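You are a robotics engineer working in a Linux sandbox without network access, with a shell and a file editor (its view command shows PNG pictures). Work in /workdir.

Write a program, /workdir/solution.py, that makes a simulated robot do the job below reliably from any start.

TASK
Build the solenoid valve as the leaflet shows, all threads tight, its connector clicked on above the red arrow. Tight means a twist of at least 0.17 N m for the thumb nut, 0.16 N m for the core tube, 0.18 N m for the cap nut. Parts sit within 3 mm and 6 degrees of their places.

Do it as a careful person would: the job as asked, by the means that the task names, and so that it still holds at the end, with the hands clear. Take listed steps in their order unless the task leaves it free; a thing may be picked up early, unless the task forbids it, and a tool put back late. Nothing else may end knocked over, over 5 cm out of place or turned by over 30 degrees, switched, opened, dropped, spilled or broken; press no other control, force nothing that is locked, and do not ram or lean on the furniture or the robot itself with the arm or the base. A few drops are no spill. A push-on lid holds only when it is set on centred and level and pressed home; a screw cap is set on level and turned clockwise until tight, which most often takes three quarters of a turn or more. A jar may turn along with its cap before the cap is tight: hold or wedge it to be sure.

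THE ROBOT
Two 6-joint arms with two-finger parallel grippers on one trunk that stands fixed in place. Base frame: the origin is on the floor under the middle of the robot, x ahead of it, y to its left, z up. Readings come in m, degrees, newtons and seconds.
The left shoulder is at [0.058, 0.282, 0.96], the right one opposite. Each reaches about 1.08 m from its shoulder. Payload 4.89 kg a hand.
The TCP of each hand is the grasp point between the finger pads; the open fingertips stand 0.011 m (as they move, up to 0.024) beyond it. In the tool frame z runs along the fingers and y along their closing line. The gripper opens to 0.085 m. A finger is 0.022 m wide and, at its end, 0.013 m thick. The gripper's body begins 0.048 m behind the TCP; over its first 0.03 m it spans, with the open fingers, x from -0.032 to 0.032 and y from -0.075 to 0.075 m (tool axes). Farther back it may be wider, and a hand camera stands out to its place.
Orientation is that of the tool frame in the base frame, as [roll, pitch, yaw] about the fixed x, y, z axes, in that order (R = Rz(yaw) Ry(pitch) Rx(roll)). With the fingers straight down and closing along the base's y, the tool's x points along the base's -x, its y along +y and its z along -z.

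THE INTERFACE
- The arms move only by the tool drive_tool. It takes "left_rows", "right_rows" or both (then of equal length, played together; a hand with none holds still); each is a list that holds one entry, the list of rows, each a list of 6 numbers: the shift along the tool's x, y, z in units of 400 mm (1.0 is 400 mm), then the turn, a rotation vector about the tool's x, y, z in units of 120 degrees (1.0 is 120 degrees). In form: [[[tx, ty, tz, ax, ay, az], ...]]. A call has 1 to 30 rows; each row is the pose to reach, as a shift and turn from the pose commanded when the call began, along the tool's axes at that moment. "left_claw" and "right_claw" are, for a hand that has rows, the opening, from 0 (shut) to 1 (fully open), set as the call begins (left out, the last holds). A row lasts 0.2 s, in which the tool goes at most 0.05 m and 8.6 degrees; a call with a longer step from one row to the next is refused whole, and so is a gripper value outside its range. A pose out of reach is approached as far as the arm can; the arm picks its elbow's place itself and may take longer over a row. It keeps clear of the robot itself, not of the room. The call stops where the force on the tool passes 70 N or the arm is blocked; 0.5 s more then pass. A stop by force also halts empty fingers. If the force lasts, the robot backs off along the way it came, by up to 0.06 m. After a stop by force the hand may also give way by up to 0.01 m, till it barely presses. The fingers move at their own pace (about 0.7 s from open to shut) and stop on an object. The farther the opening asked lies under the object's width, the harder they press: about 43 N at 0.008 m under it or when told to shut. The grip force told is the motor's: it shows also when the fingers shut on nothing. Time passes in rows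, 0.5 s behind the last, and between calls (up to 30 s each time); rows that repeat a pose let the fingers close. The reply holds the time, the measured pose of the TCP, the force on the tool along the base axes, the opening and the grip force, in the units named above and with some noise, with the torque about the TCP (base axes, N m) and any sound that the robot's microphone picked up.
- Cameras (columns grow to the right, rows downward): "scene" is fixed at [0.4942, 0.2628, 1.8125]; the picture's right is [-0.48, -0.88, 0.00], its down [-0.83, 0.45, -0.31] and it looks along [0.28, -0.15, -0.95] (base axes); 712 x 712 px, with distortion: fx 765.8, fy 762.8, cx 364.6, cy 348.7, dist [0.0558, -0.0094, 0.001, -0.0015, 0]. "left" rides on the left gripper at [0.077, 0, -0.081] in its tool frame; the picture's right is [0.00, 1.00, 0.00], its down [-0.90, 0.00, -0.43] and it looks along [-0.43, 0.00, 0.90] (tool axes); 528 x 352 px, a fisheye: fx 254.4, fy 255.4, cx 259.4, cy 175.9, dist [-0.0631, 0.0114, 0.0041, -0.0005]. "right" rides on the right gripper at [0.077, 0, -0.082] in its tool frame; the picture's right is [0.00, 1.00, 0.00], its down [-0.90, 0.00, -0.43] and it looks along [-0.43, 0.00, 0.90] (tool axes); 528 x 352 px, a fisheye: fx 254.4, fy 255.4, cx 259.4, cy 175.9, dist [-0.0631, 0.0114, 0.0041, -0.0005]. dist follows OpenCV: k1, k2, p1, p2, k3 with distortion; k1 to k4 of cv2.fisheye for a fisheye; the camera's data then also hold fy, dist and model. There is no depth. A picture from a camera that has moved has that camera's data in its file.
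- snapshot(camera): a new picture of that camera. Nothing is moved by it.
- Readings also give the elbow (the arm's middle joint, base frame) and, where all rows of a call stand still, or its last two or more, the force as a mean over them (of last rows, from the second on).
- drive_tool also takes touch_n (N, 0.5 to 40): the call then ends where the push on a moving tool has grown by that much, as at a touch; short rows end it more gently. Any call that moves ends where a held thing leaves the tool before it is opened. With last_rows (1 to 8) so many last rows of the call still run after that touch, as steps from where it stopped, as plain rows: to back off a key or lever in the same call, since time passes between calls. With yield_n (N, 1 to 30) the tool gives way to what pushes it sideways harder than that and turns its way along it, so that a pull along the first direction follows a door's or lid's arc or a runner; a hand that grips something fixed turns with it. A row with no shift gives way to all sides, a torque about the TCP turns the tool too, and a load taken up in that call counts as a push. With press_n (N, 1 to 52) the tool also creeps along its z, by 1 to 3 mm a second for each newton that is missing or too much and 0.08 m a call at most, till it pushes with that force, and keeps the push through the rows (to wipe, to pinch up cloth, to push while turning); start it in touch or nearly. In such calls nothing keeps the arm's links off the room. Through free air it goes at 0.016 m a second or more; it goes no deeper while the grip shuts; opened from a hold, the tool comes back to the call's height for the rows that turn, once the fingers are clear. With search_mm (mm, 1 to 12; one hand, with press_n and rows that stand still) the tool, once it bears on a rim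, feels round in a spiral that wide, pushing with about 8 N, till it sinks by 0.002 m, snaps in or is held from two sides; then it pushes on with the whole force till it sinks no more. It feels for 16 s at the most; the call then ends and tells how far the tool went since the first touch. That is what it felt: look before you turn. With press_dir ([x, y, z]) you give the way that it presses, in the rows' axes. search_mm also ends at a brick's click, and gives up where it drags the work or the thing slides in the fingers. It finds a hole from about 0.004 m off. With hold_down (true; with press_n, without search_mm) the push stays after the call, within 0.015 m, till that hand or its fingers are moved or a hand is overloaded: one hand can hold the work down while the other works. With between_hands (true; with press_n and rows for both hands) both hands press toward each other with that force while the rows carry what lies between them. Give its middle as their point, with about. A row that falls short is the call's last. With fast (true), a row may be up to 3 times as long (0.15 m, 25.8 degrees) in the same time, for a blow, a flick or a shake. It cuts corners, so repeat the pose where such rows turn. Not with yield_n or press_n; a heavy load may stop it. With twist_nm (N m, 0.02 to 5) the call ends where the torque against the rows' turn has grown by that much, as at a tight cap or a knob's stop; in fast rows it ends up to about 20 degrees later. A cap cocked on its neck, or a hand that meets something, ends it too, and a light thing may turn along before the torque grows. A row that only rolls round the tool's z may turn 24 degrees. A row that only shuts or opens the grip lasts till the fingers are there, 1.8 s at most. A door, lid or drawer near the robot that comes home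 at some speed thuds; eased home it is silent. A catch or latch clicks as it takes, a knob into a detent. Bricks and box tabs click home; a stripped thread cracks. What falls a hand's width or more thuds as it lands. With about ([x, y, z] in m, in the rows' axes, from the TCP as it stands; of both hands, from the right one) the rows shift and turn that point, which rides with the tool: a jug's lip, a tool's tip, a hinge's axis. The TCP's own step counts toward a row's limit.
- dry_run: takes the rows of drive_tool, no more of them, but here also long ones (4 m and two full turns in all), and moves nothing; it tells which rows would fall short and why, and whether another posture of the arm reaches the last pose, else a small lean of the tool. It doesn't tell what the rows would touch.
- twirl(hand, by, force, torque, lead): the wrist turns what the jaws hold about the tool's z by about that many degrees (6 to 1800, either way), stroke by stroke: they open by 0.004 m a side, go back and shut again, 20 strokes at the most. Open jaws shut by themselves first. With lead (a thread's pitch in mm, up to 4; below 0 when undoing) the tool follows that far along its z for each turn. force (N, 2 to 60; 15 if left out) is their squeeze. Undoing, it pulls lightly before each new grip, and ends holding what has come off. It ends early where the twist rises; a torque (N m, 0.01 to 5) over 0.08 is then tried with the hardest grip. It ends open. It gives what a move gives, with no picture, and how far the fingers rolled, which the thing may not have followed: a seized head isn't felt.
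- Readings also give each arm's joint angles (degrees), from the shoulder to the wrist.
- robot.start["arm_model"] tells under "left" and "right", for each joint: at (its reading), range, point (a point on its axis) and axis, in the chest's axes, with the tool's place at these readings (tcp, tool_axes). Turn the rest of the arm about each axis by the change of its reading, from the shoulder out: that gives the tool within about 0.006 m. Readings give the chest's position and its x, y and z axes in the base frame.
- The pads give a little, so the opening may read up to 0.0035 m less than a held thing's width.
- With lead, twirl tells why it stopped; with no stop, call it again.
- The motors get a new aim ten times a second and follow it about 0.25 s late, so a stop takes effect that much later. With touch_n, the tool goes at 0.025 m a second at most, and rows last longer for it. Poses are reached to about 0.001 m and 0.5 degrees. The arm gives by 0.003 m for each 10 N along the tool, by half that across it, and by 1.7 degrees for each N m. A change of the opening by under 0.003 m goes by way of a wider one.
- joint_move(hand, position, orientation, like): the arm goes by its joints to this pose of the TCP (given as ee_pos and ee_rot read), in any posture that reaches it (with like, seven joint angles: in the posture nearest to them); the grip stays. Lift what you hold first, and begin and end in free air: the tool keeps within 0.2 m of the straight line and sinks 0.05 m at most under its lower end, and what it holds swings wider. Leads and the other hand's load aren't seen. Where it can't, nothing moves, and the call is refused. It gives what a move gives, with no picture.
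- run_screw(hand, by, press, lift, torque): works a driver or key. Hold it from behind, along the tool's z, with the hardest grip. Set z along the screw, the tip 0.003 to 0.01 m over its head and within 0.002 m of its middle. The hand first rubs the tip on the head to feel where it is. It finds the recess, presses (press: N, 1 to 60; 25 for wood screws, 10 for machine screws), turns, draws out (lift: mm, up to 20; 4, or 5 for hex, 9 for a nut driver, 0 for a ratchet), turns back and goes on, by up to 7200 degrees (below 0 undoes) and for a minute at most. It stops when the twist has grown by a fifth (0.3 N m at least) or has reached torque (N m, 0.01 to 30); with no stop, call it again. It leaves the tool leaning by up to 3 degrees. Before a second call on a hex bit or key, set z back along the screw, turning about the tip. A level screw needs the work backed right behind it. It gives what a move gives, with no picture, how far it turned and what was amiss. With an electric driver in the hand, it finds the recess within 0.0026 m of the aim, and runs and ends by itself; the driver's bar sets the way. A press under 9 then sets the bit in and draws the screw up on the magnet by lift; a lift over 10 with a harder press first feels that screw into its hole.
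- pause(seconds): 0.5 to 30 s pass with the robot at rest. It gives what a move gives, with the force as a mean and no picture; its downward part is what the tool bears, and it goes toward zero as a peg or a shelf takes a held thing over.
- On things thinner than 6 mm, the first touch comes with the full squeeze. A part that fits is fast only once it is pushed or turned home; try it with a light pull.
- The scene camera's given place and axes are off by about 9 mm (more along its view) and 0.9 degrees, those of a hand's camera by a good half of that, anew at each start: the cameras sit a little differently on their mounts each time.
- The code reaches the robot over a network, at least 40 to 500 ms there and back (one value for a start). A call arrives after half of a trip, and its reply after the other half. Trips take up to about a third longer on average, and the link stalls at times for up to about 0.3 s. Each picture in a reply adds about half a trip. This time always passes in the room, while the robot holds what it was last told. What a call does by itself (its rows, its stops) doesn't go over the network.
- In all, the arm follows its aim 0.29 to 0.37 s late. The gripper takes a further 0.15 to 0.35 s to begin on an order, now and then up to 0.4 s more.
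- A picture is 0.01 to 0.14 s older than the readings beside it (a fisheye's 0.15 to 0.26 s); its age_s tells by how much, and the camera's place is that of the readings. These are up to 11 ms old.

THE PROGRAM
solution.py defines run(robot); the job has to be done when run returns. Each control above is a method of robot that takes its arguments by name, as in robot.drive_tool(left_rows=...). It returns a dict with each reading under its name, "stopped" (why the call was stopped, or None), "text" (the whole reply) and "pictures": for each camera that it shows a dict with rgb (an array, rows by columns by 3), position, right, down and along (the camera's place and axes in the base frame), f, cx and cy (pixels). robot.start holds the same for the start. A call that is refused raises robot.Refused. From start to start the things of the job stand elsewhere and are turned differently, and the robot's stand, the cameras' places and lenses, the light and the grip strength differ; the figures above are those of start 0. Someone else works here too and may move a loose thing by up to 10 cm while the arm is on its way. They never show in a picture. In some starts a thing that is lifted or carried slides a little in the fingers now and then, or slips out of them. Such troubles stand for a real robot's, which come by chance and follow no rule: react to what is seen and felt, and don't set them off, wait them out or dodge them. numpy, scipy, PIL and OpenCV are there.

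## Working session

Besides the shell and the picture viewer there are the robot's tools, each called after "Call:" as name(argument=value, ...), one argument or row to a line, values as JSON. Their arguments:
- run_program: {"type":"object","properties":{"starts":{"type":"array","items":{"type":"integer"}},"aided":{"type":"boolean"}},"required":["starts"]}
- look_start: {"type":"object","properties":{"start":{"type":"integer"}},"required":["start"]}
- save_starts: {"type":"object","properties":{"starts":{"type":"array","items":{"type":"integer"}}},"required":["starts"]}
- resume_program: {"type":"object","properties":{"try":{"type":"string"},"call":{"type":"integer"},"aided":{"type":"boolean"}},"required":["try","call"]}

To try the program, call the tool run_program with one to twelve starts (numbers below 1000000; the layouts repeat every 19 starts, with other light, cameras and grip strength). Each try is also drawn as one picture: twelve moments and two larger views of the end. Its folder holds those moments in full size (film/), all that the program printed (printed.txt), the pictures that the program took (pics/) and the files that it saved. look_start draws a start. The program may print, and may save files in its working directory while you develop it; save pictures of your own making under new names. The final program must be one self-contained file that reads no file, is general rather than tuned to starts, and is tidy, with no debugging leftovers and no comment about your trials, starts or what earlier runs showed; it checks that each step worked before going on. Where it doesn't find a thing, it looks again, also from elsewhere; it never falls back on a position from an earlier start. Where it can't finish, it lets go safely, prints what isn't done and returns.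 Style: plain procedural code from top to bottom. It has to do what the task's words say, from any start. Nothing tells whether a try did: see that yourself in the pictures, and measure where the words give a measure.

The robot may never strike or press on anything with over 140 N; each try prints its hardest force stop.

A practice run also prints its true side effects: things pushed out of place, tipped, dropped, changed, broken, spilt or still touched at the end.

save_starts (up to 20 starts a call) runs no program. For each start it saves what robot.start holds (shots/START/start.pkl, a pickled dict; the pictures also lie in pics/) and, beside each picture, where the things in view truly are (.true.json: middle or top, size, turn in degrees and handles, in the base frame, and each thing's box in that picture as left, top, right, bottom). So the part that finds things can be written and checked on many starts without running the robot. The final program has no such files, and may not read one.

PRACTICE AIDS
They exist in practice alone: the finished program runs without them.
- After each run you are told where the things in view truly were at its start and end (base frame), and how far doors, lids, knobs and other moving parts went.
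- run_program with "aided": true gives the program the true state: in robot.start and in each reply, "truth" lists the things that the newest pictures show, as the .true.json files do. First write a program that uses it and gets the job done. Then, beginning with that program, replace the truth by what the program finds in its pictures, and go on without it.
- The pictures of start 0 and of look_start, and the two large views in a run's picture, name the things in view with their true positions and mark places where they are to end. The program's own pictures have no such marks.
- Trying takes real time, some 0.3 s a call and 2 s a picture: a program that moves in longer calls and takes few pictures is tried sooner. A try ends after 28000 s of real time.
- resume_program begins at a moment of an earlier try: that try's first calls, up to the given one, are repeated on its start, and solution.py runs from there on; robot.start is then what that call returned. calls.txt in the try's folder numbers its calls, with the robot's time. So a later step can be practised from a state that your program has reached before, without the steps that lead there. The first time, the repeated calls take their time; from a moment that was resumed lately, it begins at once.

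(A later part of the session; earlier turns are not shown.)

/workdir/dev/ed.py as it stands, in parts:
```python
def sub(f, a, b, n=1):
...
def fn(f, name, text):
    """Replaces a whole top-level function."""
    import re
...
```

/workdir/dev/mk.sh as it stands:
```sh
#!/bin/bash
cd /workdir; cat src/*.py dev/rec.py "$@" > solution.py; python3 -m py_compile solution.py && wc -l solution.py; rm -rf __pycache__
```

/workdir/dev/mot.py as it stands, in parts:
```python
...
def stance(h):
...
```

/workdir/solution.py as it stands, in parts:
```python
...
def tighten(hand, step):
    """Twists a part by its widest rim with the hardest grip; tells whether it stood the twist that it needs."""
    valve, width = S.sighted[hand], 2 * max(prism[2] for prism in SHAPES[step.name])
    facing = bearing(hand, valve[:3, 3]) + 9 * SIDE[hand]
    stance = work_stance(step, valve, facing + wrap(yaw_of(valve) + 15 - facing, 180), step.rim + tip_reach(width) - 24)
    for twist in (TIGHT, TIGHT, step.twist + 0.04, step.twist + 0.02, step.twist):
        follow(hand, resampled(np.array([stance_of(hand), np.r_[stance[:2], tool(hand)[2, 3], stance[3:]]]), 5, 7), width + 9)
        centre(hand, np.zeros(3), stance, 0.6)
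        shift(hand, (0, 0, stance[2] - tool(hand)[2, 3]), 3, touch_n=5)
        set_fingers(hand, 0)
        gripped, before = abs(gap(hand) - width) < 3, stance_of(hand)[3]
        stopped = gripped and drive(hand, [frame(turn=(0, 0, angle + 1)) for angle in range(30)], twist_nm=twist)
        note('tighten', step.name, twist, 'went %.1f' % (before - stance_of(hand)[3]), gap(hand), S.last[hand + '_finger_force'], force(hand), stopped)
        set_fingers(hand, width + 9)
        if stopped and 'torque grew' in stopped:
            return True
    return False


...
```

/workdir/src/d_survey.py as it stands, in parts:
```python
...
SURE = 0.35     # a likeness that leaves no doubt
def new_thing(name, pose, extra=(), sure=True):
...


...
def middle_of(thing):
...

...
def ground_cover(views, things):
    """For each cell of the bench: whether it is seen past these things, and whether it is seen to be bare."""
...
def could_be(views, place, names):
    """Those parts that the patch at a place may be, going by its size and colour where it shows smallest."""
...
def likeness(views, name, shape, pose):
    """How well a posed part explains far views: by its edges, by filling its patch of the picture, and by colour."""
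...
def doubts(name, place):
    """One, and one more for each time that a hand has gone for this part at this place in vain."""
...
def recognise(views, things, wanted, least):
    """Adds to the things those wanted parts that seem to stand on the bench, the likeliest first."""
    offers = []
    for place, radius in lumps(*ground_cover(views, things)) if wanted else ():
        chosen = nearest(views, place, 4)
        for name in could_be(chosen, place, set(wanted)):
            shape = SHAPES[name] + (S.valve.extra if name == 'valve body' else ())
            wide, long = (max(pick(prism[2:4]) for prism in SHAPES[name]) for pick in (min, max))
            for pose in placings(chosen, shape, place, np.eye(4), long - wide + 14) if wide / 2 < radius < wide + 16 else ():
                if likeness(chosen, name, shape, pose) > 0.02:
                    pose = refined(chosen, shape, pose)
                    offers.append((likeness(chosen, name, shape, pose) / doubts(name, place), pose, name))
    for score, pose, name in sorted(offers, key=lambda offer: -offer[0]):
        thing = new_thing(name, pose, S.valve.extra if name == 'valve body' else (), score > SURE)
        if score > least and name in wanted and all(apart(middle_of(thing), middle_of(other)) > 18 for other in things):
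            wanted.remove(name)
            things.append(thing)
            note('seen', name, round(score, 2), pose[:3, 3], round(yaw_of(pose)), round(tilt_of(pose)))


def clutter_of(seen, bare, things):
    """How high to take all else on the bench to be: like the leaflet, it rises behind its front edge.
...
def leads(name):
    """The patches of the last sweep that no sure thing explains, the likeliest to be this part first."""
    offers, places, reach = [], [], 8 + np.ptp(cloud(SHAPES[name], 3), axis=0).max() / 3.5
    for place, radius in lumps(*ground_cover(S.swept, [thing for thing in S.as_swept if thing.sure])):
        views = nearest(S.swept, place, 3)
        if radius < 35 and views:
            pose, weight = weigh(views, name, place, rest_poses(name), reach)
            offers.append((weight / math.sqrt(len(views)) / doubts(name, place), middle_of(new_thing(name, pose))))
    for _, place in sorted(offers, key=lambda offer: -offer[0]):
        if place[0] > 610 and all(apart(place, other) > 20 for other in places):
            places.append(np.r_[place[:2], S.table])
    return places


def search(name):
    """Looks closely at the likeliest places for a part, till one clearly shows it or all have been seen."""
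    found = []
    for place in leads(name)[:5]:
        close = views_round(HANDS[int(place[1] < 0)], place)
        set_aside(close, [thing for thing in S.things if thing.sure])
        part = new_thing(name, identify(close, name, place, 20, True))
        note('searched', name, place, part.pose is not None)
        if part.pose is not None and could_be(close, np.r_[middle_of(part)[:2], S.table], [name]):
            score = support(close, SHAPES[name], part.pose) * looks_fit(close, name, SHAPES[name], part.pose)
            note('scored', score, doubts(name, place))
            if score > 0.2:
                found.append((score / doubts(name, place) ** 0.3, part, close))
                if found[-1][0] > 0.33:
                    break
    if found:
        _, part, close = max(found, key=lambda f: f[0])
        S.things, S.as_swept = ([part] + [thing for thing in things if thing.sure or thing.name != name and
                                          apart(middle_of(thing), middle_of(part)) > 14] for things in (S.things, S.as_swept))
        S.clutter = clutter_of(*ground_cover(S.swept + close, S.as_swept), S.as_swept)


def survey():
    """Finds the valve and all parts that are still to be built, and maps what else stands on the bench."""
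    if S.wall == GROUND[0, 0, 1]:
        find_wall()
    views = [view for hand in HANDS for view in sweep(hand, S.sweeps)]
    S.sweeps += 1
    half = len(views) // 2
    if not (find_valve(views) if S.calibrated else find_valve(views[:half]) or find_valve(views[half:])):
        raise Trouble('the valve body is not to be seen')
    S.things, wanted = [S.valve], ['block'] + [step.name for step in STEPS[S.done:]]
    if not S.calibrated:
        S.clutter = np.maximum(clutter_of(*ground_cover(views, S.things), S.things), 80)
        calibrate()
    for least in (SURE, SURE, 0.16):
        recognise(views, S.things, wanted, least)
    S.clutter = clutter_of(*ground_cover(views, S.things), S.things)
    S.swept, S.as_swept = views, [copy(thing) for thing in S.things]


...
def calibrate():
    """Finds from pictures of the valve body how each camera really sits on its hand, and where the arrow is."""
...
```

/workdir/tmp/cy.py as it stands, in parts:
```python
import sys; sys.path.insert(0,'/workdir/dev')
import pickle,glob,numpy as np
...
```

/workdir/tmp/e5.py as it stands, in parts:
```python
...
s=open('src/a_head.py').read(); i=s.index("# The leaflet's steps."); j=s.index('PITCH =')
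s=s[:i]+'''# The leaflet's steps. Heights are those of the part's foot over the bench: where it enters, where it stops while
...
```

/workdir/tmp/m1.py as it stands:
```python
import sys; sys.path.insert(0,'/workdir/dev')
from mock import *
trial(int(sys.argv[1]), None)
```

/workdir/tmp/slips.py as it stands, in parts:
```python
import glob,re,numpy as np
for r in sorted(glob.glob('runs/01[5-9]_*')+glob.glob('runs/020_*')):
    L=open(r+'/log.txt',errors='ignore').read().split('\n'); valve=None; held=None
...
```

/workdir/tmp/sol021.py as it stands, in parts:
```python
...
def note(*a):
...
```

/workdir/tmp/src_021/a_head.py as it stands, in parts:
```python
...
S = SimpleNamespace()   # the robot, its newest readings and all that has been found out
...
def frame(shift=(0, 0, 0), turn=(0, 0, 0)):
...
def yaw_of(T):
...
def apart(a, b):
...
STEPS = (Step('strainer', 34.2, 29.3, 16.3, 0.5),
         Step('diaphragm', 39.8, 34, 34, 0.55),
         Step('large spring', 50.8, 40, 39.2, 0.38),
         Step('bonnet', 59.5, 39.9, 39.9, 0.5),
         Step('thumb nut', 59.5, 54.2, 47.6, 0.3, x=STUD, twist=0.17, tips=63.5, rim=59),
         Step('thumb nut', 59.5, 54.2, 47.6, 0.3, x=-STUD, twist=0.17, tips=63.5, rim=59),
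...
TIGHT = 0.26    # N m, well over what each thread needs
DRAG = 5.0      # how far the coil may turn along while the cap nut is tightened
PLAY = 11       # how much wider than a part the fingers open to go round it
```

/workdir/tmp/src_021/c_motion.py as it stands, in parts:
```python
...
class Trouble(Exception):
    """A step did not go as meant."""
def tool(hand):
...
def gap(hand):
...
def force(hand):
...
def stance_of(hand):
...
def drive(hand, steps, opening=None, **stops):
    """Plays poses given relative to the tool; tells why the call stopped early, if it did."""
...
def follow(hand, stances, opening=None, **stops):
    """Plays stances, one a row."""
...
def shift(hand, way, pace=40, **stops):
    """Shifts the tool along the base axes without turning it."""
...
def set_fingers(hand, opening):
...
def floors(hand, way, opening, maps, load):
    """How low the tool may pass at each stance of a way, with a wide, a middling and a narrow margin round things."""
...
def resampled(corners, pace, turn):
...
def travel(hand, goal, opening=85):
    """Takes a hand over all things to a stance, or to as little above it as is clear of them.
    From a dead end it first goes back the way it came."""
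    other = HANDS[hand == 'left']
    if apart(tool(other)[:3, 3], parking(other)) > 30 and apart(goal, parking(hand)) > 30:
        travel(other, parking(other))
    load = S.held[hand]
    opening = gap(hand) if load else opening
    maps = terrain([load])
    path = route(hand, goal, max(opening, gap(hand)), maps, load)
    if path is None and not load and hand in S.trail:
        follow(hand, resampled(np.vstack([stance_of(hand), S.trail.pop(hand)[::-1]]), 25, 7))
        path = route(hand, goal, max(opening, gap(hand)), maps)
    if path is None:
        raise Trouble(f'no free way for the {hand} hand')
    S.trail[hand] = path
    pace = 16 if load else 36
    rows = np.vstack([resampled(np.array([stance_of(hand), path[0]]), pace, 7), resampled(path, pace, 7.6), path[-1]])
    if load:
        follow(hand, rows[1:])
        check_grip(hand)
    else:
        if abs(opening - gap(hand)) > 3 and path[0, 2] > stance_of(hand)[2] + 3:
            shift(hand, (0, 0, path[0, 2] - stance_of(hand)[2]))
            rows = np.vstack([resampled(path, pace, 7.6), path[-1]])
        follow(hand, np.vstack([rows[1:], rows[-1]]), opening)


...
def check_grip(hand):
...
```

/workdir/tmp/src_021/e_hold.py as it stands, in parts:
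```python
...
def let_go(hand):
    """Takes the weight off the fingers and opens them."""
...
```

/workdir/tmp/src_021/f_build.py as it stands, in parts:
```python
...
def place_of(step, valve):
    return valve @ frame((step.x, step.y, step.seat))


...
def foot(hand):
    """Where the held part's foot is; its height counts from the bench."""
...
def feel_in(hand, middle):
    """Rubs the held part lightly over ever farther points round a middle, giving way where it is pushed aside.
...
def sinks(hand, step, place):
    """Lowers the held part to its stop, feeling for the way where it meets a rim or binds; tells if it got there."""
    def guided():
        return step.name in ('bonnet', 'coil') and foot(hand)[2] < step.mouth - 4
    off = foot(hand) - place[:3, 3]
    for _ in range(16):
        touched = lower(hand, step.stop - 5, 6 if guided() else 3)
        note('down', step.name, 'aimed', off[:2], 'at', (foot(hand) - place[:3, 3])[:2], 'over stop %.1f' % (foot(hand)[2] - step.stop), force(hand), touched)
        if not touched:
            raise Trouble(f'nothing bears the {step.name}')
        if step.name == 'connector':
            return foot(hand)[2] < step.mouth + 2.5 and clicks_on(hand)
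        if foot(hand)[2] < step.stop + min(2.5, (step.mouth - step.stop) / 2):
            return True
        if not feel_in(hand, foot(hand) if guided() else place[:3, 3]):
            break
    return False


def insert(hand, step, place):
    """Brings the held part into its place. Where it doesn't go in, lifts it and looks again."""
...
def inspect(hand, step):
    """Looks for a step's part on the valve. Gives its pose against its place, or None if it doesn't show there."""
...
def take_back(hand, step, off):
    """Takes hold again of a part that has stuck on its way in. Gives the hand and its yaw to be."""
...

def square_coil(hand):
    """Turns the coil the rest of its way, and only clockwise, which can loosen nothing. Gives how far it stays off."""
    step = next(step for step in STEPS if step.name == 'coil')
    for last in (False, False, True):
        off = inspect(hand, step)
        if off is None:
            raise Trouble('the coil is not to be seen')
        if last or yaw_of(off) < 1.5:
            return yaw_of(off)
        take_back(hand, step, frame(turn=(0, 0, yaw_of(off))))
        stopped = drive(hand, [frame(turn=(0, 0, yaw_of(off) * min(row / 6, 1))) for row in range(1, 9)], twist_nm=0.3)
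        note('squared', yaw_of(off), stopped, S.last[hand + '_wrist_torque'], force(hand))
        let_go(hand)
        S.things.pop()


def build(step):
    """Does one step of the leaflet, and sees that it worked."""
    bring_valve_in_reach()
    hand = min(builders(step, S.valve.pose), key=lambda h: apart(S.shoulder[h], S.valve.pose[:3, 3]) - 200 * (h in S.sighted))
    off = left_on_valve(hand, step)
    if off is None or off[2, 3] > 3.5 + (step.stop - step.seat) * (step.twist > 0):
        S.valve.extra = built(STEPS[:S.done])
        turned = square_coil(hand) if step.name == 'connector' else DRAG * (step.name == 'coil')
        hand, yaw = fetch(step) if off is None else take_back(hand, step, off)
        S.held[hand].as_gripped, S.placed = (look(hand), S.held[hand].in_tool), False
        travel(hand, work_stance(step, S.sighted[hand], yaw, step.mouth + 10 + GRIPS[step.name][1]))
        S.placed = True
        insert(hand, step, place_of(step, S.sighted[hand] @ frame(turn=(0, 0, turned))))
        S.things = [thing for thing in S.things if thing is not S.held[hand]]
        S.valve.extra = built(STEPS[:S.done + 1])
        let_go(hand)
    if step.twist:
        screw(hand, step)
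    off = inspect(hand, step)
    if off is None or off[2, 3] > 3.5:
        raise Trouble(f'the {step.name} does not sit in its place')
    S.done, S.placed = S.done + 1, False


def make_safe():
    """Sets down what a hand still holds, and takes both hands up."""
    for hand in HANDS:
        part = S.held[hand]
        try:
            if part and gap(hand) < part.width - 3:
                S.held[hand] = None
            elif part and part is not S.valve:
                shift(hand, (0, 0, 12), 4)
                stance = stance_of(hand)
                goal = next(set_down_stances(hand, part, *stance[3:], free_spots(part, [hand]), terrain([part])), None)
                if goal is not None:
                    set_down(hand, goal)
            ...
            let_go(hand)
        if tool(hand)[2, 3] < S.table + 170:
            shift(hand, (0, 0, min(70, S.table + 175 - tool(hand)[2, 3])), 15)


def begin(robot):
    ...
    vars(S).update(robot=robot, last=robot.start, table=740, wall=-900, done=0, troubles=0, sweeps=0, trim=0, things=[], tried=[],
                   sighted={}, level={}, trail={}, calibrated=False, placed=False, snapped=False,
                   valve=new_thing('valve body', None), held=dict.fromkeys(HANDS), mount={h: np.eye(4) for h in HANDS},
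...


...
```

```bash
cd /workdir; cat > tmp/e3.py <<'EOF'
import sys; sys.path.insert(0,'/workdir/dev')
from ed import *
sub('a', "DRAG = 5.0      # how far the coil may turn along while the cap nut is tightened", "DRAG = 4.0      # how far the core tube, and the coil with it, may turn along as the cap nut is tightened")
sub('c', """    pace = 16 if load else 36
    rows = np.vstack([resampled(np.array([stance_of(hand), path[0]]), pace, 7), resampled(path, pace, 7.6), path[-1]])
    if load:
        follow(hand, rows[1:])
        check_grip(hand)
    else:
        if abs(opening - gap(hand)) > 3 and path[0, 2] > stance_of(hand)[2] + 3:
            shift(hand, (0, 0, path[0, 2] - stance_of(hand)[2]))
            rows = np.vstack([resampled(path, pace, 7.6), path[-1]])
        follow(hand, np.vstack([rows[1:], rows[-1]]), opening)
""", """    if opening > gap(hand) + 3:
        rise = max(path[0, 2], floors(hand, path[:1], (opening + gap(hand)) / 2, maps, None)[2, 0] + 5) - tool(hand)[2, 3]
        if rise > 3:
            shift(hand, (0, 0, rise))
        set_fingers(hand, opening)
    pace = 16 if load else 36
    follow(hand, np.vstack([resampled(np.array([stance_of(hand), path[0]]), pace, 7)[1:], resampled(path, pace, 7.6),
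                            path[-1], path[-1]]))
    if load:
        check_grip(hand)
    elif opening < gap(hand) - 3:
        set_fingers(hand, opening)
""")
sub('c', """    From a dead end it first goes back the way it came.\"\"\"""", """    The fingers move only while the hand stands. From a dead end it first goes back the way it came.\"\"\"""")
sub('d', """                    offers.append((likeness(chosen, name, shape, pose) / doubts(name, place), pose, name))
    for score, pose, name in sorted(offers, key=lambda offer: -offer[0]):
        thing = new_thing(name, pose, S.valve.extra if name == 'valve body' else (), score > SURE)
        if score > least and name""", """                    offers.append((likeness(chosen, name, shape, pose) / doubts(name, place), pose, name))
    for score, pose, name in sorted(offers, key=lambda offer: -offer[0]):
        thing = new_thing(name, pose, S.valve.extra if name == 'valve body' else (), score > SURE)
        again = least < SURE and any(name == old.name and apart(middle_of(thing), middle_of(old)) < 6 for old in S.things)
        if score > least / (1 + again) and name""")
sub('d', '''    """Adds to the things those wanted parts that seem to stand on the bench, the likeliest first."""''',
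 '''    """Adds to the things those wanted parts that seem to stand on the bench, the likeliest first.
    A fainter likeness will do for a part that shows where the last sweep had it."""''')
sub('d', """    S.things, wanted = [S.valve], ['block'] + [step.name for step in STEPS[S.done:]]
    if not S.calibrated:
        S.clutter = np.maximum(clutter_of(*ground_cover(views, S.things), S.things), 80)
        calibrate()
    for least in (SURE, SURE, 0.16):
        recognise(views, S.things, wanted, least)
    S.clutter = clutter_of(*ground_cover(views, S.things), S.things)
    S.swept, S.as_swept = views, [copy(thing) for thing in S.things]
""", """    things, wanted = [S.valve], ['block'] + [step.name for step in STEPS[S.done:]]
    if not S.calibrated:
        S.things, S.clutter = things, np.maximum(clutter_of(*ground_cover(views, things), things), 80)
        calibrate()
    for least in (SURE, SURE, 0.16):
        recognise(views, things, wanted, least)
    S.things, S.clutter = things, clutter_of(*ground_cover(views, things), things)
    S.swept, S.as_swept = views, [copy(thing) for thing in things]
""")
sub('d', """            offers.append((weight / math.sqrt(len(views)) / doubts(name, place), middle_of(new_thing(name, pose))))""",
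"""            weight *= (1 + len(could_be(views, place, [name]))) / math.sqrt(len(views)) / doubts(name, place)
            offers.append((weight, middle_of(new_thing(name, pose))))""")
sub('d', """                if found[-1][0] > 0.33:
                    break
""", """                if found[-1][0] > 0.33:
                    break
                continue
        S.tried.append((name, place))
""")
sub('f', """    return valve @ frame((step.x, step.y, step.seat))""", """    turn = S.coil_turn if step.name in ('coil', 'connector') else 0
    return valve @ frame(turn=(0, 0, turn)) @ frame((step.x, step.y, step.seat))""")
fn('f', 'square_coil', '''
def square_coil(hand):
    """Sees how the coil stands, and turns it the rest of its way; only clockwise, which loosens nothing."""
    step = next(step for step in STEPS if step.name == 'coil')
    for last in (False, False, True):
        off = inspect(hand, step)
        if off is None:
            raise Trouble('the coil is not to be seen')
        S.coil_turn += yaw_of(off)
        note('coil stands', S.coil_turn)
        if last or S.troubles or S.coil_turn < 2.2:
            return
        take_back(hand, step, np.eye(4))
        stopped = drive(hand, [frame(turn=(0, 0, S.coil_turn * min(row / 10, 1))) for row in range(1, 13)], twist_nm=0.45)
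        note('squared', stopped, S.last[hand + '_wrist_torque'], force(hand))
        let_go(hand)
        S.things, S.sighted = S.things[:-1], {}
''')
sub('f', """        turned = square_coil(hand) if step.name == 'connector' else DRAG * (step.name == 'coil')
""", """        if step.name == 'connector':
            square_coil(hand)
""")
sub('f', "place_of(step, S.sighted[hand] @ frame(turn=(0, 0, turned))))", "place_of(step, S.sighted[hand]))")
sub('f', """        if tool(hand)[2, 3] < S.table + 170:
            shift(hand, (0, 0, min(70, S.table + 175 - tool(hand)[2, 3])), 15)
""", """        goal = min(tool(hand)[2, 3] + 70, S.table + 175)
        for _ in range(2):
            if tool(hand)[2, 3] < goal - 5:
                shift(hand, (0, 0, goal - tool(hand)[2, 3]), 15)
""")
sub('f', "snapped=False,", "snapped=False, coil_turn=DRAG,")
sub('f', """        if not feel_in(hand, foot(hand) if guided() else place[:3, 3]):
            break
    return False""", """        if not feel_in(hand, foot(hand) if guided() else place[:3, 3]):
            break
    return guided() and foot(hand)[2] < step.stop + 8""")
sub('f', '''feeling for the way where it meets a rim or binds; tells if it got there."""''', '''feeling for the way where it meets a rim or binds. Tells if it got there,
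    or, on the studs or the tube, so near that it settles by its own weight."""''')
EOF
python3 tmp/e3.py; sed -n '/^def search/,/^def survey/p' src/d_survey.py; grep -n "opening" src/c_motion.py | head -30
```

```text
def search(name):
    """Looks closely at the likeliest places for a part, till one clearly shows it or all have been seen."""
    found = []
    for place in leads(name)[:5]:
        close = views_round(HANDS[int(place[1] < 0)], place)
        set_aside(close, [thing for thing in S.things if thing.sure])
        part = new_thing(name, identify(close, name, place, 20, True))
        note('searched', name, place, part.pose is not None)
        if part.pose is not None and could_be(close, np.r_[middle_of(part)[:2], S.table], [name]):
            score = support(close, SHAPES[name], part.pose) * looks_fit(close, name, SHAPES[name], part.pose)
            note('scored', score, doubts(name, place))
            if score > 0.2:
                found.append((score / doubts(name, place) ** 0.3, part, close))
                if found[-1][0] > 0.33:
                    break
                continue
        S.tried.append((name, place))
    if found:
        _, part, close = max(found, key=lambda f: f[0])
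        S.things, S.as_swept = ([part] + [thing for thing in things if thing.sure or thing.name != name and
                                          apart(middle_of(thing), middle_of(part)) > 14] for things in (S.things, S.as_swept))
        S.clutter = clutter_of(*ground_cover(S.swept + close, S.as_swept), S.as_swept)


def survey():
35:def drive(hand, steps, opening=None, **stops):
39:    if opening is not None:
40:        order[hand + '_claw'] = float(np.clip(opening / 85, 0, 1))
46:def follow(hand, stances, opening=None, **stops):
50:        stopped = drive(hand, [back @ tool_at(stance) for stance in stances[first:first + 28]], opening, **stops)
66:def set_fingers(hand, opening):
67:    drive(hand, [np.eye(4)] * 3, opening)
140:def bulk(hand, stance, opening, load=None):
143:    points = [apply(pose, cloud(hand_shape(opening), 7)), *(joints[:, None] + cloud((rod(42, -46, 0),), 14))]
149:def room(hand, stance, opening, maps, load=None):
153:    points = bulk(hand, stance, opening, load)
164:def floors(hand, way, opening, maps, load):
169:        points = bulk(hand, np.r_[stance[:2], height, stance[3:]], opening, load)
175:def route(hand, goal, opening, maps, load=None):
188:            for tightness, floor in enumerate(floors(hand, way, opening, maps, load) + lift):
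208:def travel(hand, goal, opening=85):
215:    opening = gap(hand) if load else opening
217:    path = route(hand, goal, max(opening, gap(hand)), maps, load)
220:        path = route(hand, goal, max(opening, gap(hand)), maps)
224:    if opening > gap(hand) + 3:
225:        rise = max(path[0, 2], floors(hand, path[:1], (opening + gap(hand)) / 2, maps, None)[2, 0] + 5) - tool(hand)[2, 3]
228:        set_fingers(hand, opening)
234:    elif opening < gap(hand) - 3:
235:        set_fingers(hand, opening)
```

```bash
cd /workdir; sed -i "s#glob.glob('runs/01\[5-9\]_\*')+glob.glob('runs/020_\*')#glob.glob(__import__('sys').argv[1])#" tmp/slips.py; python3 tmp/slips.py 'runs/021_*'; cat > tmp/carr.py <<'EOF'
import glob,re,numpy as np
# all carries: rows and whether a slip came
out=[]
for r in sorted(glob.glob('runs/02[01]_*')+glob.glob('runs/019_*')):
    L=open(r+'/log.txt',errors='ignore').read().split('\n'); n=0; s=[]
    for i,l in enumerate(L):
        if l.startswith('#') and ' held ' in l: n+=1
        if l.startswith('#') and 'TROUBLE' in l and ('left the tool' in l or 'not in the fingers' in l): s.append(n)
    sl=[float(m[1]) for l in L for m in [re.search(r'slid ([\d.]+)',l)] if m and float(m[1])>0]
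    print(r[5:],n,'slips at carry',s,'slides',sl)
EOF
python3 tmp/carr.py | grep -v '\[\] slides \[\]'
```

```text
021_start106 thumb nut rows 21 8 from start 42 up 19 to valve 146 [877.8  57.1]  [711.77 211.39 739.29] 0.0 0 <true [712
021_start106 coil rows 6 6 from start 29 up 28 to valve 160 [ 902.7 -153. ]  [ 912.13 -145.42  739.83] -22.0 0 <true
021_start106 connector rows 28 13 from start 119 up 24 to valve 239 [ 800.4 -289.6]  [ 866.76 -277.05  739.83] 42.0 0 <true 
021_start110 diaphragm rows 14 14 from start 170 up 16 to valve 318 [698.4 179.7]  [695.56 231.67 740.25] -0.0 0 <true [69
021_start110 thumb nut rows 8 8 from start 40 up 18 to valve 198 [895.6  99.5]  [922.22 344.92 739.4 ] -0.0 0 <true [92
021_start110 small spring rows 24 14 from start 131 up 19 to valve 115 [856.3  19.6]  [826.29  70.04 740.25] -0.0 0 <true [82
021_start95 bonnet rows 22 15 from start 130 up 62 to valve 122 [726.4 246.8]  [700.59 295.92 738.89] -87.9 0 <true [7
021_start95 plunger rows 11 8 from start 43 up 26 to valve 225 [831.9 -82.2]  [ 840.38 -120.06  745.69] 95.4 90 <true
021_start95 ? rows 6 1 from start 47 up 20 to valve 217 [780.2 -79.8] # [671 2176s] found cap nut [796.   -86.
021_start95 ? rows 4 3 from start 219 up 109 to valve 7 [770.2 131.6] # [795 2647s] found connector [ 673.51 -
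019_start43 15 slips at carry [] slides [2.8, 2.8, 3.2]
019_start61 14 slips at carry [] slides [0.8, 1.6]
019_start63 20 slips at carry [6, 17] slides [4.4]
019_start64 13 slips at carry [12] slides []
020_start83 18 slips at carry [7, 16] slides []
020_start84 21 slips at carry [3] slides [1.2]
020_start87 13 slips at carry [6, 13] slides [3.6]
021_start106 30 slips at carry [8, 19, 27] slides [14.0]
021_start110 27 slips at carry [4, 11, 18] slides [3.6]
021_start95 25 slips at carry [5, 10, 21] slides []
```

```bash
cd /workdir; cat > tmp/e4.py <<'EOF'
import sys; sys.path.insert(0,'/workdir/dev')
from ed import *
sub('f', "        follow(hand, resampled(np.array([stance_of(hand), np.r_[stance[:2], tool(hand)[2, 3], stance[3:]]]), 5, 7), width + 9)\n",
 "        set_fingers(hand, width + 9)\n        follow(hand, resampled(np.array([stance_of(hand), np.r_[stance[:2], tool(hand)[2, 3], stance[3:]]]), 5, 7))\n")
sub('f', "        set_fingers(hand, width + 9)\n        if stopped and 'torque grew' in stopped:\n            return True\n    return False",
 "        if stopped and 'torque grew' in stopped:\n            break\n    set_fingers(hand, width + 9)\n    return bool(stopped and 'torque grew' in stopped)")
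sub('c', "def follow(hand, stances, opening=None, **stops):", "def follow(hand, stances):")
sub('c', "stances[first:first + 28]], opening, **stops)", "stances[first:first + 28]])")
EOF
python3 tmp/e4.py; grep -n "follow(" src/*.py | cut -c1-150; dev/mk.sh; rm -rf tmp/src_022; cp -r src tmp/src_022; cp solution.py tmp/sol022.py; (time OMP_NUM_THREADS=1 timeout 560 python3 tmp/m1.py 5) 2>&1 | tail -12 | cut -c1-200
```

```text
src/c_motion.py:46:def follow(hand, stances):
src/c_motion.py:219:        follow(hand, resampled(np.vstack([stance_of(hand), S.trail.pop(hand)[::-1]]), 25, 7))
src/c_motion.py:230:    follow(hand, np.vstack([resampled(np.array([stance_of(hand), path[0]]), pace, 7)[1:], resampled(path, pace, 7.6),
src/f_build.py:51:        follow(hand, resampled(np.array([stance_of(hand), goal]), 3, 1.5))
src/f_build.py:251:        follow(hand, resampled(np.array([stance_of(hand), np.r_[stance[:2], tool(hand)[2, 3], stance[3:]]]), 5, 7))
src/f_build.py:272:            follow(hand, [stance_of(hand) * (1, 1, 1, 1, 0)] * 2)
1742 solution.py
  [407] held connector [ 0.15  0.   35.89] 25.25 0 
  [410] hold connector slid 0.0 alike 0.87 0.87 fit [0.15 0.02 0.29] yaw 0.2 <true [ 681. -142.  901.] yaw -72 tilt 0>
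  [410] valve [ 0.07 -0.27] yaw 0.10 sup 0.76 
  [412] down connector aimed [-0.34  0.04] at [-0.34  0.04] over stop -0.7 [0 0 0] True 
  [413] pressed {} [ 681.15 -141.53   86.6 ] [0 0 0] ['heard: snap'] None 
  [419] inspected connector [-0.37  0.04  0.21] tilt 0.1 yaw -0.8 [0.58 0.57 0.35 0.33 0.32] 0.58 <true [ 681. -141.  827.] yaw -72 tilt 0>
The valve is built.
layout 5 built 13 calls 421 t 1551 cpu 203

real	3m24.611s
user	3m16.214s
sys	0m2.867s
```

Call:
run_program(
  starts=[103,104,105,107,108,109,111,112,113,117,118,114],
  aided=true,
)

```text
start 103: the program ran to its end; ended at 1874 s after 541 calls; force stops 0; side effects: none; picture: runs/022_start103/film.png
truly, at the start (base frame, m): valve body middle [0.766, -0.006, 0.77], turned 100.0 degrees; strainer middle [1.01, 0.152, 0.748], turned -160.0 degrees; diaphragm middle [0.763, 0.298, 0.748], turned 62.0 degrees; large spring middle [1.014, 0.208, 0.748], turned -174.0 degrees; valve bonnet middle [0.936, 0.043, 0.755], turned -80.0 degrees; plunger middle [0.802, -0.205, 0.759], turned 72.0 degrees; small spring middle [0.685, -0.423, 0.747], turned 117.0 degrees; valve coil middle [0.932, -0.319, 0.761], turned 130.0 degrees; coil ring middle [0.833, -0.345, 0.744], turned 111.0 degrees; thumb nut middle [0.846, 0.183, 0.751], turned -13.0 degrees; thumb nut middle [0.885, -0.174, 0.751], turned 164.0 degrees; core tube middle [0.824, -0.28, 0.777], turned 94.0 degrees; cap nut middle [0.787, -0.512, 0.747], turned 100.0 degrees; connector middle [0.93, -0.417, 0.755], turned -34.0 degrees
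truly, at the end (base frame, m): valve body middle [0.766, -0.006, 0.77], turned 100.0 degrees; valve bonnet middle [0.767, -0.007, 0.795], turned -79.0 degrees; plunger middle [0.767, -0.007, 0.821], turned 63.0 degrees; small spring middle [0.766, -0.007, 0.841], turned 126.0 degrees; valve coil middle [0.78, -0.004, 0.836], turned 101.0 degrees; coil ring middle [0.767, -0.006, 0.862], turned 97.0 degrees; thumb nut middle [0.758, 0.041, 0.799], turned -45.0 degrees; thumb nut middle [0.775, -0.054, 0.799], turned 162.0 degrees; core tube middle [0.767, -0.007, 0.839], turned 85.0 degrees; cap nut middle [0.767, -0.007, 0.874], turned 100.0 degrees; connector middle [0.807, 0.002, 0.842], turned 101.0 degrees
The valve is built.

start 104: the program ran to its end; ended at 1659 s after 472 calls; force stops 0; side effects: none; picture: runs/022_start104/film.png
truly, at the start (base frame, m): valve body middle [0.712, -0.164, 0.77], turned 162.0 degrees; strainer middle [0.721, -0.028, 0.748], turned -118.0 degrees; diaphragm middle [0.835, 0.086, 0.748], turned -27.0 degrees; large spring middle [0.745, 0.225, 0.748], turned 36.0 degrees; valve bonnet middle [0.859, -0.094, 0.755], turned 87.0 degrees; plunger middle [0.724, -0.468, 0.759], turned -146.0 degrees; small spring middle [0.623, -0.274, 0.747], turned 63.0 degrees; valve coil middle [0.84, -0.407, 0.761], turned -164.0 degrees; coil ring middle [0.727, -0.409, 0.744], turned 153.0 degrees; thumb nut middle [0.804, 0.167, 0.751], turned 73.0 degrees; thumb nut middle [0.705, 0.316, 0.751], turned -124.0 degrees; core tube middle [0.661, -0.328, 0.777], turned -148.0 degrees; cap nut middle [0.873, -0.251, 0.747], turned -62.0 degrees; connector middle [0.761, -0.286, 0.755], turned 15.0 degrees
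truly, at the end (base frame, m): valve body middle [0.712, -0.164, 0.77], turned 162.0 degrees; valve bonnet middle [0.712, -0.164, 0.795], turned 162.0 degrees; valve coil middle [0.716, -0.151, 0.836], turned 162.0 degrees; coil ring middle [0.712, -0.164, 0.862], turned 160.0 degrees; thumb nut middle [0.666, -0.149, 0.799], turned 53.0 degrees; thumb nut middle [0.757, -0.179, 0.799], turned -139.0 degrees; cap nut middle [0.712, -0.164, 0.874], turned -92.0 degrees; connector middle [0.724, -0.124, 0.842], turned 162.0 degrees
The valve is built.

start 105: the program ran to its end; ended at 2249 s after 686 calls; force stops 0; side effects: none; picture: runs/022_start105/film.png
truly, at the start (base frame, m): valve body middle [0.847, -0.052, 0.77], turned 101.0 degrees; strainer middle [0.912, 0.373, 0.748], turned -16.0 degrees; diaphragm middle [0.714, 0.036, 0.748], turned -50.0 degrees; large spring middle [0.843, 0.28, 0.748], turned 80.0 degrees; valve bonnet middle [0.747, 0.181, 0.755], turned 57.0 degrees; plunger middle [0.712, -0.021, 0.759], turned 37.0 degrees; small spring middle [0.772, 0.085, 0.747], turned -96.0 degrees; valve coil middle [0.749, -0.251, 0.761], turned -159.0 degrees; coil ring middle [1.034, -0.27, 0.744], turned 171.0 degrees; thumb nut middle [0.825, 0.327, 0.751], turned 110.0 degrees; thumb nut middle [0.73, 0.314, 0.751], turned -18.0 degrees; core tube middle [0.709, -0.098, 0.777], turned 109.0 degrees; cap nut middle [0.885, -0.375, 0.747], turned -37.0 degrees; connector middle [1.007, -0.338, 0.755], turned 30.0 degrees
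truly, at the end (base frame, m): valve body middle [0.829, -0.055, 0.77], turned 101.0 degrees; valve bonnet middle [0.829, -0.054, 0.795], turned 101.0 degrees; valve coil middle [0.843, -0.052, 0.836], turned 100.0 degrees; coil ring middle [0.829, -0.055, 0.862], turned 168.0 degrees; thumb nut middle [0.839, -0.102, 0.799], turned 47.0 degrees; thumb nut middle [0.82, -0.008, 0.799], turned -49.0 degrees; cap nut middle [0.829, -0.054, 0.874], turned -37.0 degrees; connector middle [0.87, -0.047, 0.842], turned 101.0 degrees
The valve is built.

start 107: the program ran to its end; ended at 2129 s after 657 calls; force stops 0; side effects: none; picture: runs/022_start107/film.png
truly, at the start (base frame, m): valve body middle [0.727, 0.005, 0.77], turned 95.0 degrees; strainer middle [0.744, 0.364, 0.748], turned 155.0 degrees; diaphragm middle [0.811, 0.226, 0.748], turned 61.0 degrees; large spring middle [0.678, 0.427, 0.748], turned 67.0 degrees; valve bonnet middle [0.871, 0.061, 0.755], turned 64.0 degrees; plunger middle [0.745, -0.375, 0.759], turned 153.0 degrees; small spring middle [0.82, -0.275, 0.747], turned 141.0 degrees; valve coil middle [0.92, -0.387, 0.761], turned -163.0 degrees; coil ring middle [0.783, -0.123, 0.744], turned 49.0 degrees; thumb nut middle [0.82, 0.375, 0.751], turned -157.0 degrees; thumb nut middle [0.879, 0.195, 0.751], turned 154.0 degrees; core tube middle [0.678, -0.292, 0.777], turned -1.0 degrees; cap nut middle [1.023, -0.2, 0.747], turned 88.0 degrees; connector middle [1.003, -0.282, 0.755], turned -58.0 degrees
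truly, at the end (base frame, m): valve body middle [0.727, 0.005, 0.77], turned 95.0 degrees; valve bonnet middle [0.727, 0.005, 0.795], turned 95.0 degrees; small spring middle [0.727, 0.006, 0.841], turned 112.0 degrees; valve coil middle [0.741, 0.008, 0.836], turned 98.0 degrees; coil ring middle [0.727, 0.005, 0.862], turned 39.0 degrees; thumb nut middle [0.731, -0.042, 0.799], turned -171.0 degrees; thumb nut middle [0.723, 0.053, 0.799], turned 123.0 degrees; core tube middle [0.727, 0.005, 0.839], turned 8.0 degrees; cap nut middle [0.727, 0.005, 0.873], turned 84.0 degrees; connector middle [0.769, 0.012, 0.842], turned 98.0 degrees
The valve is built.

start 108: the program ran to its end; ended at 2014 s after 618 calls; force stops 0; side effects: none; picture: runs/022_start108/film.png
truly, at the start (base frame, m): valve body middle [0.883, -0.017, 0.77], turned 179.0 degrees; strainer middle [0.894, 0.244, 0.748], turned 36.0 degrees; diaphragm middle [0.698, 0.239, 0.748], turned 140.0 degrees; large spring middle [0.836, 0.151, 0.748], turned 49.0 degrees; valve bonnet middle [0.879, 0.403, 0.755], turned 42.0 degrees; plunger middle [0.798, -0.124, 0.759], turned -122.0 degrees; small spring middle [0.743, -0.049, 0.747], turned -150.0 degrees; valve coil middle [0.862, -0.274, 0.761], turned -55.0 degrees; coil ring middle [0.687, -0.043, 0.744], turned 145.0 degrees; thumb nut middle [0.843, 0.076, 0.751], turned -35.0 degrees; thumb nut middle [0.703, 0.047, 0.751], turned -40.0 degrees; core tube middle [0.865, -0.11, 0.777], turned -137.0 degrees; cap nut middle [0.704, -0.194, 0.747], turned 135.0 degrees; connector middle [0.897, -0.192, 0.755], turned 60.0 degrees
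truly, at the end (base frame, m): valve body middle [0.829, -0.006, 0.77], turned 156.0 degrees; valve bonnet middle [0.829, -0.006, 0.795], turned -24.0 degrees; valve coil middle [0.834, 0.006, 0.836], turned 157.0 degrees; coil ring middle [0.829, -0.005, 0.862], turned 122.0 degrees; thumb nut middle [0.785, 0.014, 0.799], turned -68.0 degrees; thumb nut middle [0.873, -0.025, 0.799], turned -44.0 degrees; cap nut middle [0.829, -0.006, 0.874], turned 145.0 degrees; connector middle [0.845, 0.032, 0.842], turned 157.0 degrees
The valve is built.

start 109: the program ran to its end; ended at 1773 s after 544 calls; force stops 0; side effects: none; picture: runs/022_start109/film.png
truly, at the start (base frame, m): valve body middle [0.7, -0.13, 0.77], turned 114.0 degrees; strainer middle [0.766, 0.081, 0.748], turned -123.0 degrees; diaphragm middle [0.663, 0.109, 0.748], turned 14.0 degrees; large spring middle [0.775, 0.016, 0.748], turned 179.0 degrees; valve bonnet middle [0.76, 0.342, 0.755], turned -50.0 degrees; plunger middle [0.682, -0.404, 0.759], turned -147.0 degrees; small spring middle [0.752, -0.304, 0.747], turned 179.0 degrees; valve coil middle [0.964, -0.361, 0.761], turned -162.0 degrees; coil ring middle [0.831, -0.242, 0.744], turned 115.0 degrees; thumb nut middle [0.674, 0.029, 0.751], turned -82.0 degrees; thumb nut middle [0.882, 0.071, 0.751], turned 29.0 degrees; core tube middle [0.708, -0.34, 0.777], turned 179.0 degrees; cap nut middle [0.86, -0.495, 0.747], turned 2.0 degrees; connector middle [0.881, -0.039, 0.755], turned 70.0 degrees
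truly, at the end (base frame, m): valve body middle [0.7, -0.129, 0.77], turned 114.0 degrees; valve bonnet middle [0.7, -0.129, 0.795], turned -66.0 degrees; valve coil middle [0.712, -0.124, 0.836], turned 116.0 degrees; coil ring middle [0.7, -0.129, 0.862], turned 132.0 degrees; thumb nut middle [0.68, -0.086, 0.799], turned -82.0 degrees; thumb nut middle [0.719, -0.173, 0.799], turned 2.0 degrees; cap nut middle [0.7, -0.129, 0.874], turned -46.0 degrees; connector middle [0.737, -0.112, 0.842], turned 117.0 degrees
The valve is built.

start 111: the program ran to its end; ended at 2158 s after 568 calls; force stops 0; side effects: none; picture: runs/022_start111/film.png
truly, at the start (base frame, m): valve body middle [0.716, -0.051, 0.77], turned 38.0 degrees; strainer middle [0.92, -0.016, 0.748], turned 90.0 degrees; diaphragm middle [0.903, 0.148, 0.748], turned -88.0 degrees; large spring middle [0.82, 0.129, 0.748], turned -47.0 degrees; valve bonnet middle [0.745, 0.232, 0.755], turned 92.0 degrees; plunger middle [0.838, -0.319, 0.759], turned 170.0 degrees; valve coil middle [0.87, -0.583, 0.761], turned 93.0 degrees; coil ring middle [0.759, -0.531, 0.744], turned 94.0 degrees; thumb nut middle [0.678, 0.294, 0.751], turned 44.0 degrees; thumb nut middle [0.877, -0.102, 0.751], turned -36.0 degrees; core tube middle [0.851, -0.174, 0.777], turned 159.0 degrees; cap nut middle [0.782, -0.246, 0.747], turned 54.0 degrees; connector middle [0.913, -0.291, 0.755], turned -11.0 degrees
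truly, at the end (base frame, m): valve body middle [0.716, -0.051, 0.77], turned 38.0 degrees; valve bonnet middle [0.717, -0.051, 0.795], turned 38.0 degrees; valve coil middle [0.725, -0.062, 0.836], turned 38.0 degrees; coil ring middle [0.716, -0.051, 0.862], turned 97.0 degrees; thumb nut middle [0.678, -0.081, 0.799], turned 20.0 degrees; thumb nut middle [0.754, -0.022, 0.799], turned -48.0 degrees; cap nut middle [0.717, -0.051, 0.873], turned 50.0 degrees; connector middle [0.742, -0.084, 0.842], turned 38.0 degrees
The valve is built.

start 112: the program ran to its end; ended at 2078 s after 624 calls; force stops 0; side effects: none; picture: runs/022_start112/film.png
truly, at the start (base frame, m): valve body middle [0.863, 0.025, 0.77], turned 159.0 degrees; strainer middle [0.84, 0.181, 0.748], turned 36.0 degrees; diaphragm middle [0.838, 0.383, 0.748], turned -95.0 degrees; large spring middle [0.886, 0.186, 0.748], turned -64.0 degrees; valve bonnet middle [0.733, 0.404, 0.755], turned -64.0 degrees; plunger middle [0.718, 0.024, 0.759], turned -81.0 degrees; small spring middle [0.794, -0.108, 0.747], turned -107.0 degrees; valve coil middle [0.902, -0.193, 0.761], turned -9.0 degrees; coil ring middle [0.836, -0.261, 0.744], turned 84.0 degrees; thumb nut middle [0.78, 0.146, 0.751], turned -130.0 degrees; thumb nut middle [0.875, 0.306, 0.751], turned 141.0 degrees; core tube middle [0.709, -0.398, 0.777], turned 163.0 degrees; cap nut middle [0.912, -0.382, 0.747], turned 115.0 degrees; connector middle [0.818, -0.178, 0.755], turned 6.0 degrees
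truly, at the end (base frame, m): valve body middle [0.832, 0.057, 0.77], turned 167.0 degrees; valve bonnet middle [0.832, 0.057, 0.795], turned -13.0 degrees; valve coil middle [0.835, 0.071, 0.836], turned 168.0 degrees; coil ring middle [0.832, 0.057, 0.862], turned 61.0 degrees; thumb nut middle [0.785, 0.069, 0.799], turned -144.0 degrees; thumb nut middle [0.879, 0.046, 0.799], turned 107.0 degrees; cap nut middle [0.832, 0.057, 0.873], turned 80.0 degrees; connector middle [0.841, 0.098, 0.842], turned 167.0 degrees
The valve is built.

start 113: the program ran to its end; ended at 2203 s after 591 calls; force stops 0; side effects: none; picture: runs/022_start113/film.png
truly, at the start (base frame, m): valve body middle [0.811, 0.001, 0.77], turned -156.0 degrees; strainer middle [0.906, 0.266, 0.748], turned -42.0 degrees; diaphragm middle [0.625, -0.066, 0.748], turned -107.0 degrees; large spring middle [0.629, 0.175, 0.748], turned -44.0 degrees; valve bonnet middle [0.775, 0.164, 0.755], turned 27.0 degrees; plunger middle [0.694, -0.212, 0.759], turned 130.0 degrees; small spring middle [0.688, 0.021, 0.747], turned -130.0 degrees; valve coil middle [0.766, -0.158, 0.761], turned -136.0 degrees; coil ring middle [0.874, -0.193, 0.744], turned -103.0 degrees; thumb nut middle [0.778, 0.267, 0.751], turned 95.0 degrees; thumb nut middle [0.72, 0.311, 0.751], turned -8.0 degrees; core tube middle [1.026, -0.289, 0.777], turned -107.0 degrees; cap nut middle [0.844, -0.13, 0.747], turned -88.0 degrees; connector middle [0.768, -0.288, 0.755], turned -15.0 degrees
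truly, at the end (base frame, m): valve body middle [0.811, 0.001, 0.77], turned -156.0 degrees; valve bonnet middle [0.811, 0.001, 0.795], turned 24.0 degrees; valve coil middle [0.805, 0.013, 0.836], turned -155.0 degrees; coil ring middle [0.811, 0.001, 0.862], turned -117.0 degrees; thumb nut middle [0.767, -0.018, 0.799], turned 53.0 degrees; thumb nut middle [0.855, 0.021, 0.799], turned -38.0 degrees; cap nut middle [0.811, 0.001, 0.873], turned -93.0 degrees; connector middle [0.794, 0.039, 0.842], turned -155.0 degrees
The valve is built.

start 117: the program ran to its end; ended at 2539 s after 786 calls; force stops 0; side effects: none; picture: runs/022_start117/film.png
truly, at the start (base frame, m): valve body middle [0.8, 0.173, 0.77], turned 91.0 degrees; strainer middle [0.719, 0.278, 0.748], turned -83.0 degrees; diaphragm middle [0.946, 0.248, 0.748], turned 175.0 degrees; large spring middle [0.85, 0.297, 0.748], turned 121.0 degrees; valve bonnet middle [0.919, 0.428, 0.755], turned 40.0 degrees; plunger middle [0.904, -0.055, 0.759], turned -23.0 degrees; small spring middle [0.826, -0.161, 0.747], turned -117.0 degrees; valve coil middle [0.901, -0.204, 0.761], turned -154.0 degrees; coil ring middle [0.75, -0.313, 0.744], turned -136.0 degrees; thumb nut middle [0.708, 0.122, 0.751], turned 145.0 degrees; thumb nut middle [0.692, 0.322, 0.751], turned 167.0 degrees; core tube middle [0.793, -0.048, 0.777], turned -95.0 degrees; cap nut middle [1.037, -0.392, 0.747], turned 56.0 degrees; connector middle [0.804, -0.218, 0.755], turned 163.0 degrees
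truly, at the end (base frame, m): valve body middle [0.799, 0.173, 0.77], turned 90.0 degrees; valve bonnet middle [0.8, 0.173, 0.795], turned 90.0 degrees; valve coil middle [0.813, 0.173, 0.836], turned 89.0 degrees; coil ring middle [0.799, 0.173, 0.862], turned -151.0 degrees; thumb nut middle [0.799, 0.221, 0.799], turned 132.0 degrees; thumb nut middle [0.8, 0.125, 0.799], turned 133.0 degrees; core tube middle [0.8, 0.173, 0.839], turned -105.0 degrees; cap nut middle [0.8, 0.173, 0.873], turned 28.0 degrees; connector middle [0.841, 0.172, 0.842], turned 90.0 degrees
The valve is built.

start 118: the program ran to its end; ended at 1975 s after 559 calls; force stops 0; side effects: none; picture: runs/022_start118/film.png
truly, at the start (base frame, m): valve body middle [0.767, 0.079, 0.77], turned 85.0 degrees; strainer middle [0.697, 0.323, 0.748], turned 7.0 degrees; diaphragm middle [0.877, 0.171, 0.748], turned -161.0 degrees; large spring middle [0.754, 0.313, 0.748], turned 173.0 degrees; valve bonnet middle [0.89, 0.284, 0.755], turned 22.0 degrees; plunger middle [0.655, 0.113, 0.759], turned -97.0 degrees; small spring middle [0.732, -0.33, 0.747], turned -15.0 degrees; valve coil middle [0.812, -0.07, 0.761], turned 11.0 degrees; coil ring middle [0.788, -0.224, 0.744], turned -174.0 degrees; thumb nut middle [0.626, 0.041, 0.751], turned 29.0 degrees; thumb nut middle [0.651, 0.166, 0.751], turned 169.0 degrees; core tube middle [0.896, -0.334, 0.777], turned 173.0 degrees; cap nut middle [0.702, -0.086, 0.747], turned -82.0 degrees; connector middle [0.637, -0.32, 0.755], turned -104.0 degrees
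truly, at the end (base frame, m): valve body middle [0.767, 0.079, 0.77], turned 84.0 degrees; valve bonnet middle [0.768, 0.08, 0.795], turned 84.0 degrees; valve coil middle [0.781, 0.078, 0.836], turned 85.0 degrees; coil ring middle [0.767, 0.079, 0.862], turned -176.0 degrees; thumb nut middle [0.762, 0.032, 0.799], turned -15.0 degrees; thumb nut middle [0.772, 0.127, 0.799], turned 158.0 degrees; core tube middle [0.768, 0.08, 0.839], turned 167.0 degrees; cap nut middle [0.768, 0.08, 0.874], turned -113.0 degrees; connector middle [0.809, 0.075, 0.842], turned 83.0 degrees
The valve is built.

start 114: the program ran to its end; ended at 2188 s after 688 calls; force stops 0; side effects: none; picture: runs/022_start114/film.png
truly, at the start (base frame, m): valve body middle [0.775, 0.136, 0.77], turned -17.0 degrees; strainer middle [0.643, 0.008, 0.748], turned -50.0 degrees; diaphragm middle [0.829, 0.361, 0.748], turned -73.0 degrees; large spring middle [0.797, 0.426, 0.748], turned -179.0 degrees; valve bonnet middle [0.671, 0.365, 0.755], turned 61.0 degrees; plunger middle [0.841, -0.124, 0.759], turned -3.0 degrees; small spring middle [0.829, -0.241, 0.747], turned 36.0 degrees; valve coil middle [0.729, -0.04, 0.761], turned 53.0 degrees; coil ring middle [0.755, -0.179, 0.744], turned 22.0 degrees; thumb nut middle [0.761, 0.356, 0.751], turned 53.0 degrees; thumb nut middle [0.647, 0.139, 0.751], turned -143.0 degrees; core tube middle [0.888, -0.299, 0.777], turned 84.0 degrees; cap nut middle [0.828, -0.39, 0.747], turned 43.0 degrees; connector middle [0.673, -0.254, 0.755], turned 178.0 degrees
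truly, at the end (base frame, m): valve body middle [0.775, 0.136, 0.77], turned -17.0 degrees; valve bonnet middle [0.775, 0.135, 0.795], turned 163.0 degrees; valve coil middle [0.772, 0.122, 0.836], turned -13.0 degrees; coil ring middle [0.775, 0.135, 0.862], turned 12.0 degrees; thumb nut middle [0.729, 0.15, 0.799], turned 17.0 degrees; thumb nut middle [0.821, 0.122, 0.799], turned -160.0 degrees; core tube middle [0.775, 0.135, 0.839], turned 73.0 degrees; cap nut middle [0.775, 0.135, 0.873], turned 23.0 degrees; connector middle [0.766, 0.095, 0.842], turned -14.0 degrees
The valve is built.
```

```bash
cd /workdir; for r in runs/022_*; do echo "== $(basename $r) $(grep -aE 'coil stands' $r/log.txt | sed -E 's/.*stands//' | tr -d '\n')"; grep -aE 'squared|TROUBLE|tighten|REFUSED' $r/log.txt | sed -E 's/<true.*//; s/; the commanded pose is now the measured one//; s/stopped in row/row/' | cut -c1-150; done
```

```text
== 022_start103  3.79  0.88 
# [495 1763s] squared None [-0.01, 0.03, 0.3] [ 0.34 -0.74  2.36] 
== 022_start104  0.6 
== 022_start105  -1.14 
# [260 779s] TROUBLE thumb nut the thumb nut is not where it seemed to be 
# [397 1266s] TROUBLE small spring nothing bears the small spring 
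== 022_start107  5.26  3.08  3.12 
# [296 983s] TROUBLE small spring the small spring is not where it seemed to be 
# [572 1926s] squared row 8 (right hand): the torque grew by the amount asked [0.0, -0.01, 0.09] [-0.2  0.  -0.6] 
# [593 1973s] squared row 4 (right hand): the torque grew by the amount asked [-0.03, 0.02, 0.04] [-0.6  0.5 -0.5] 
== 022_start108  0.43 
# [389 1294s] TROUBLE coil the right hand was stopped: row 15 (right hand): the held thing left the tool 
== 022_start109  2.04 
# [417 1318s] TROUBLE cap nut the cap nut is not gripped as meant 
== 022_start111  0.16 
# [314 1165s] TROUBLE small spring the small spring is not gripped as meant 
== 022_start112  1.46 
== 022_start113  0.6 
# [177 465s] TROUBLE thumb nut the thumb nut is not gripped as meant 
# [439 1647s] tighten core tube 0.26 went 16.0 32.8 24.6 [ 0.9 -0.6  0.8] row 18 (right hand): the torque grew by the amount asked 
== 022_start114  5.95  3.49  3.5 
# [439 1422s] TROUBLE coil ring the coil ring is not where it seemed to be 
# [611 2003s] squared row 8 (left hand): the torque grew by the amount asked [-0.05, 0.05, 0.02] [-0.5 -0.1 -0.1] 
# [630 2046s] squared row 5 (left hand): the torque grew by the amount asked [0.03, -0.03, 0.02] [0.2 0.1 1.1] 
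== 022_start117  -1.53 
# [152 335s] TROUBLE bonnet the bonnet is not where it seemed to be 
# [207 482s] TROUBLE bonnet the left hand was stopped: row 9 (left hand): the held thing left the tool 
# [328 983s] tighten thumb nut 0.26 went 21.6 24.5 23.2 [0.4 0.5 0. ] row 24 (left hand): the torque grew by the amount asked 
# [375 1301s] tighten thumb nut 0.26 went 20.1 24.4 22.9 [-0.7 -1.4  0.3] row 22 (left hand): the torque grew by the amount asked 
# [516 1764s] tighten core tube 0.26 went 9.3 33.0 21.0 [ 0.6  0.4 -0.8] row 12 (left hand): the torque grew by the amount asked 
== 022_start118  -1.25 
# [262 972s] tighten thumb nut 0.26 went 12.4 24.1 24.6 [0.1 0.1 0.3] row 14 (left hand): the torque grew by the amount asked 
# [421 1437s] TROUBLE cap nut the left hand was stopped: row 11 (left hand): the held thing left the tool 
```

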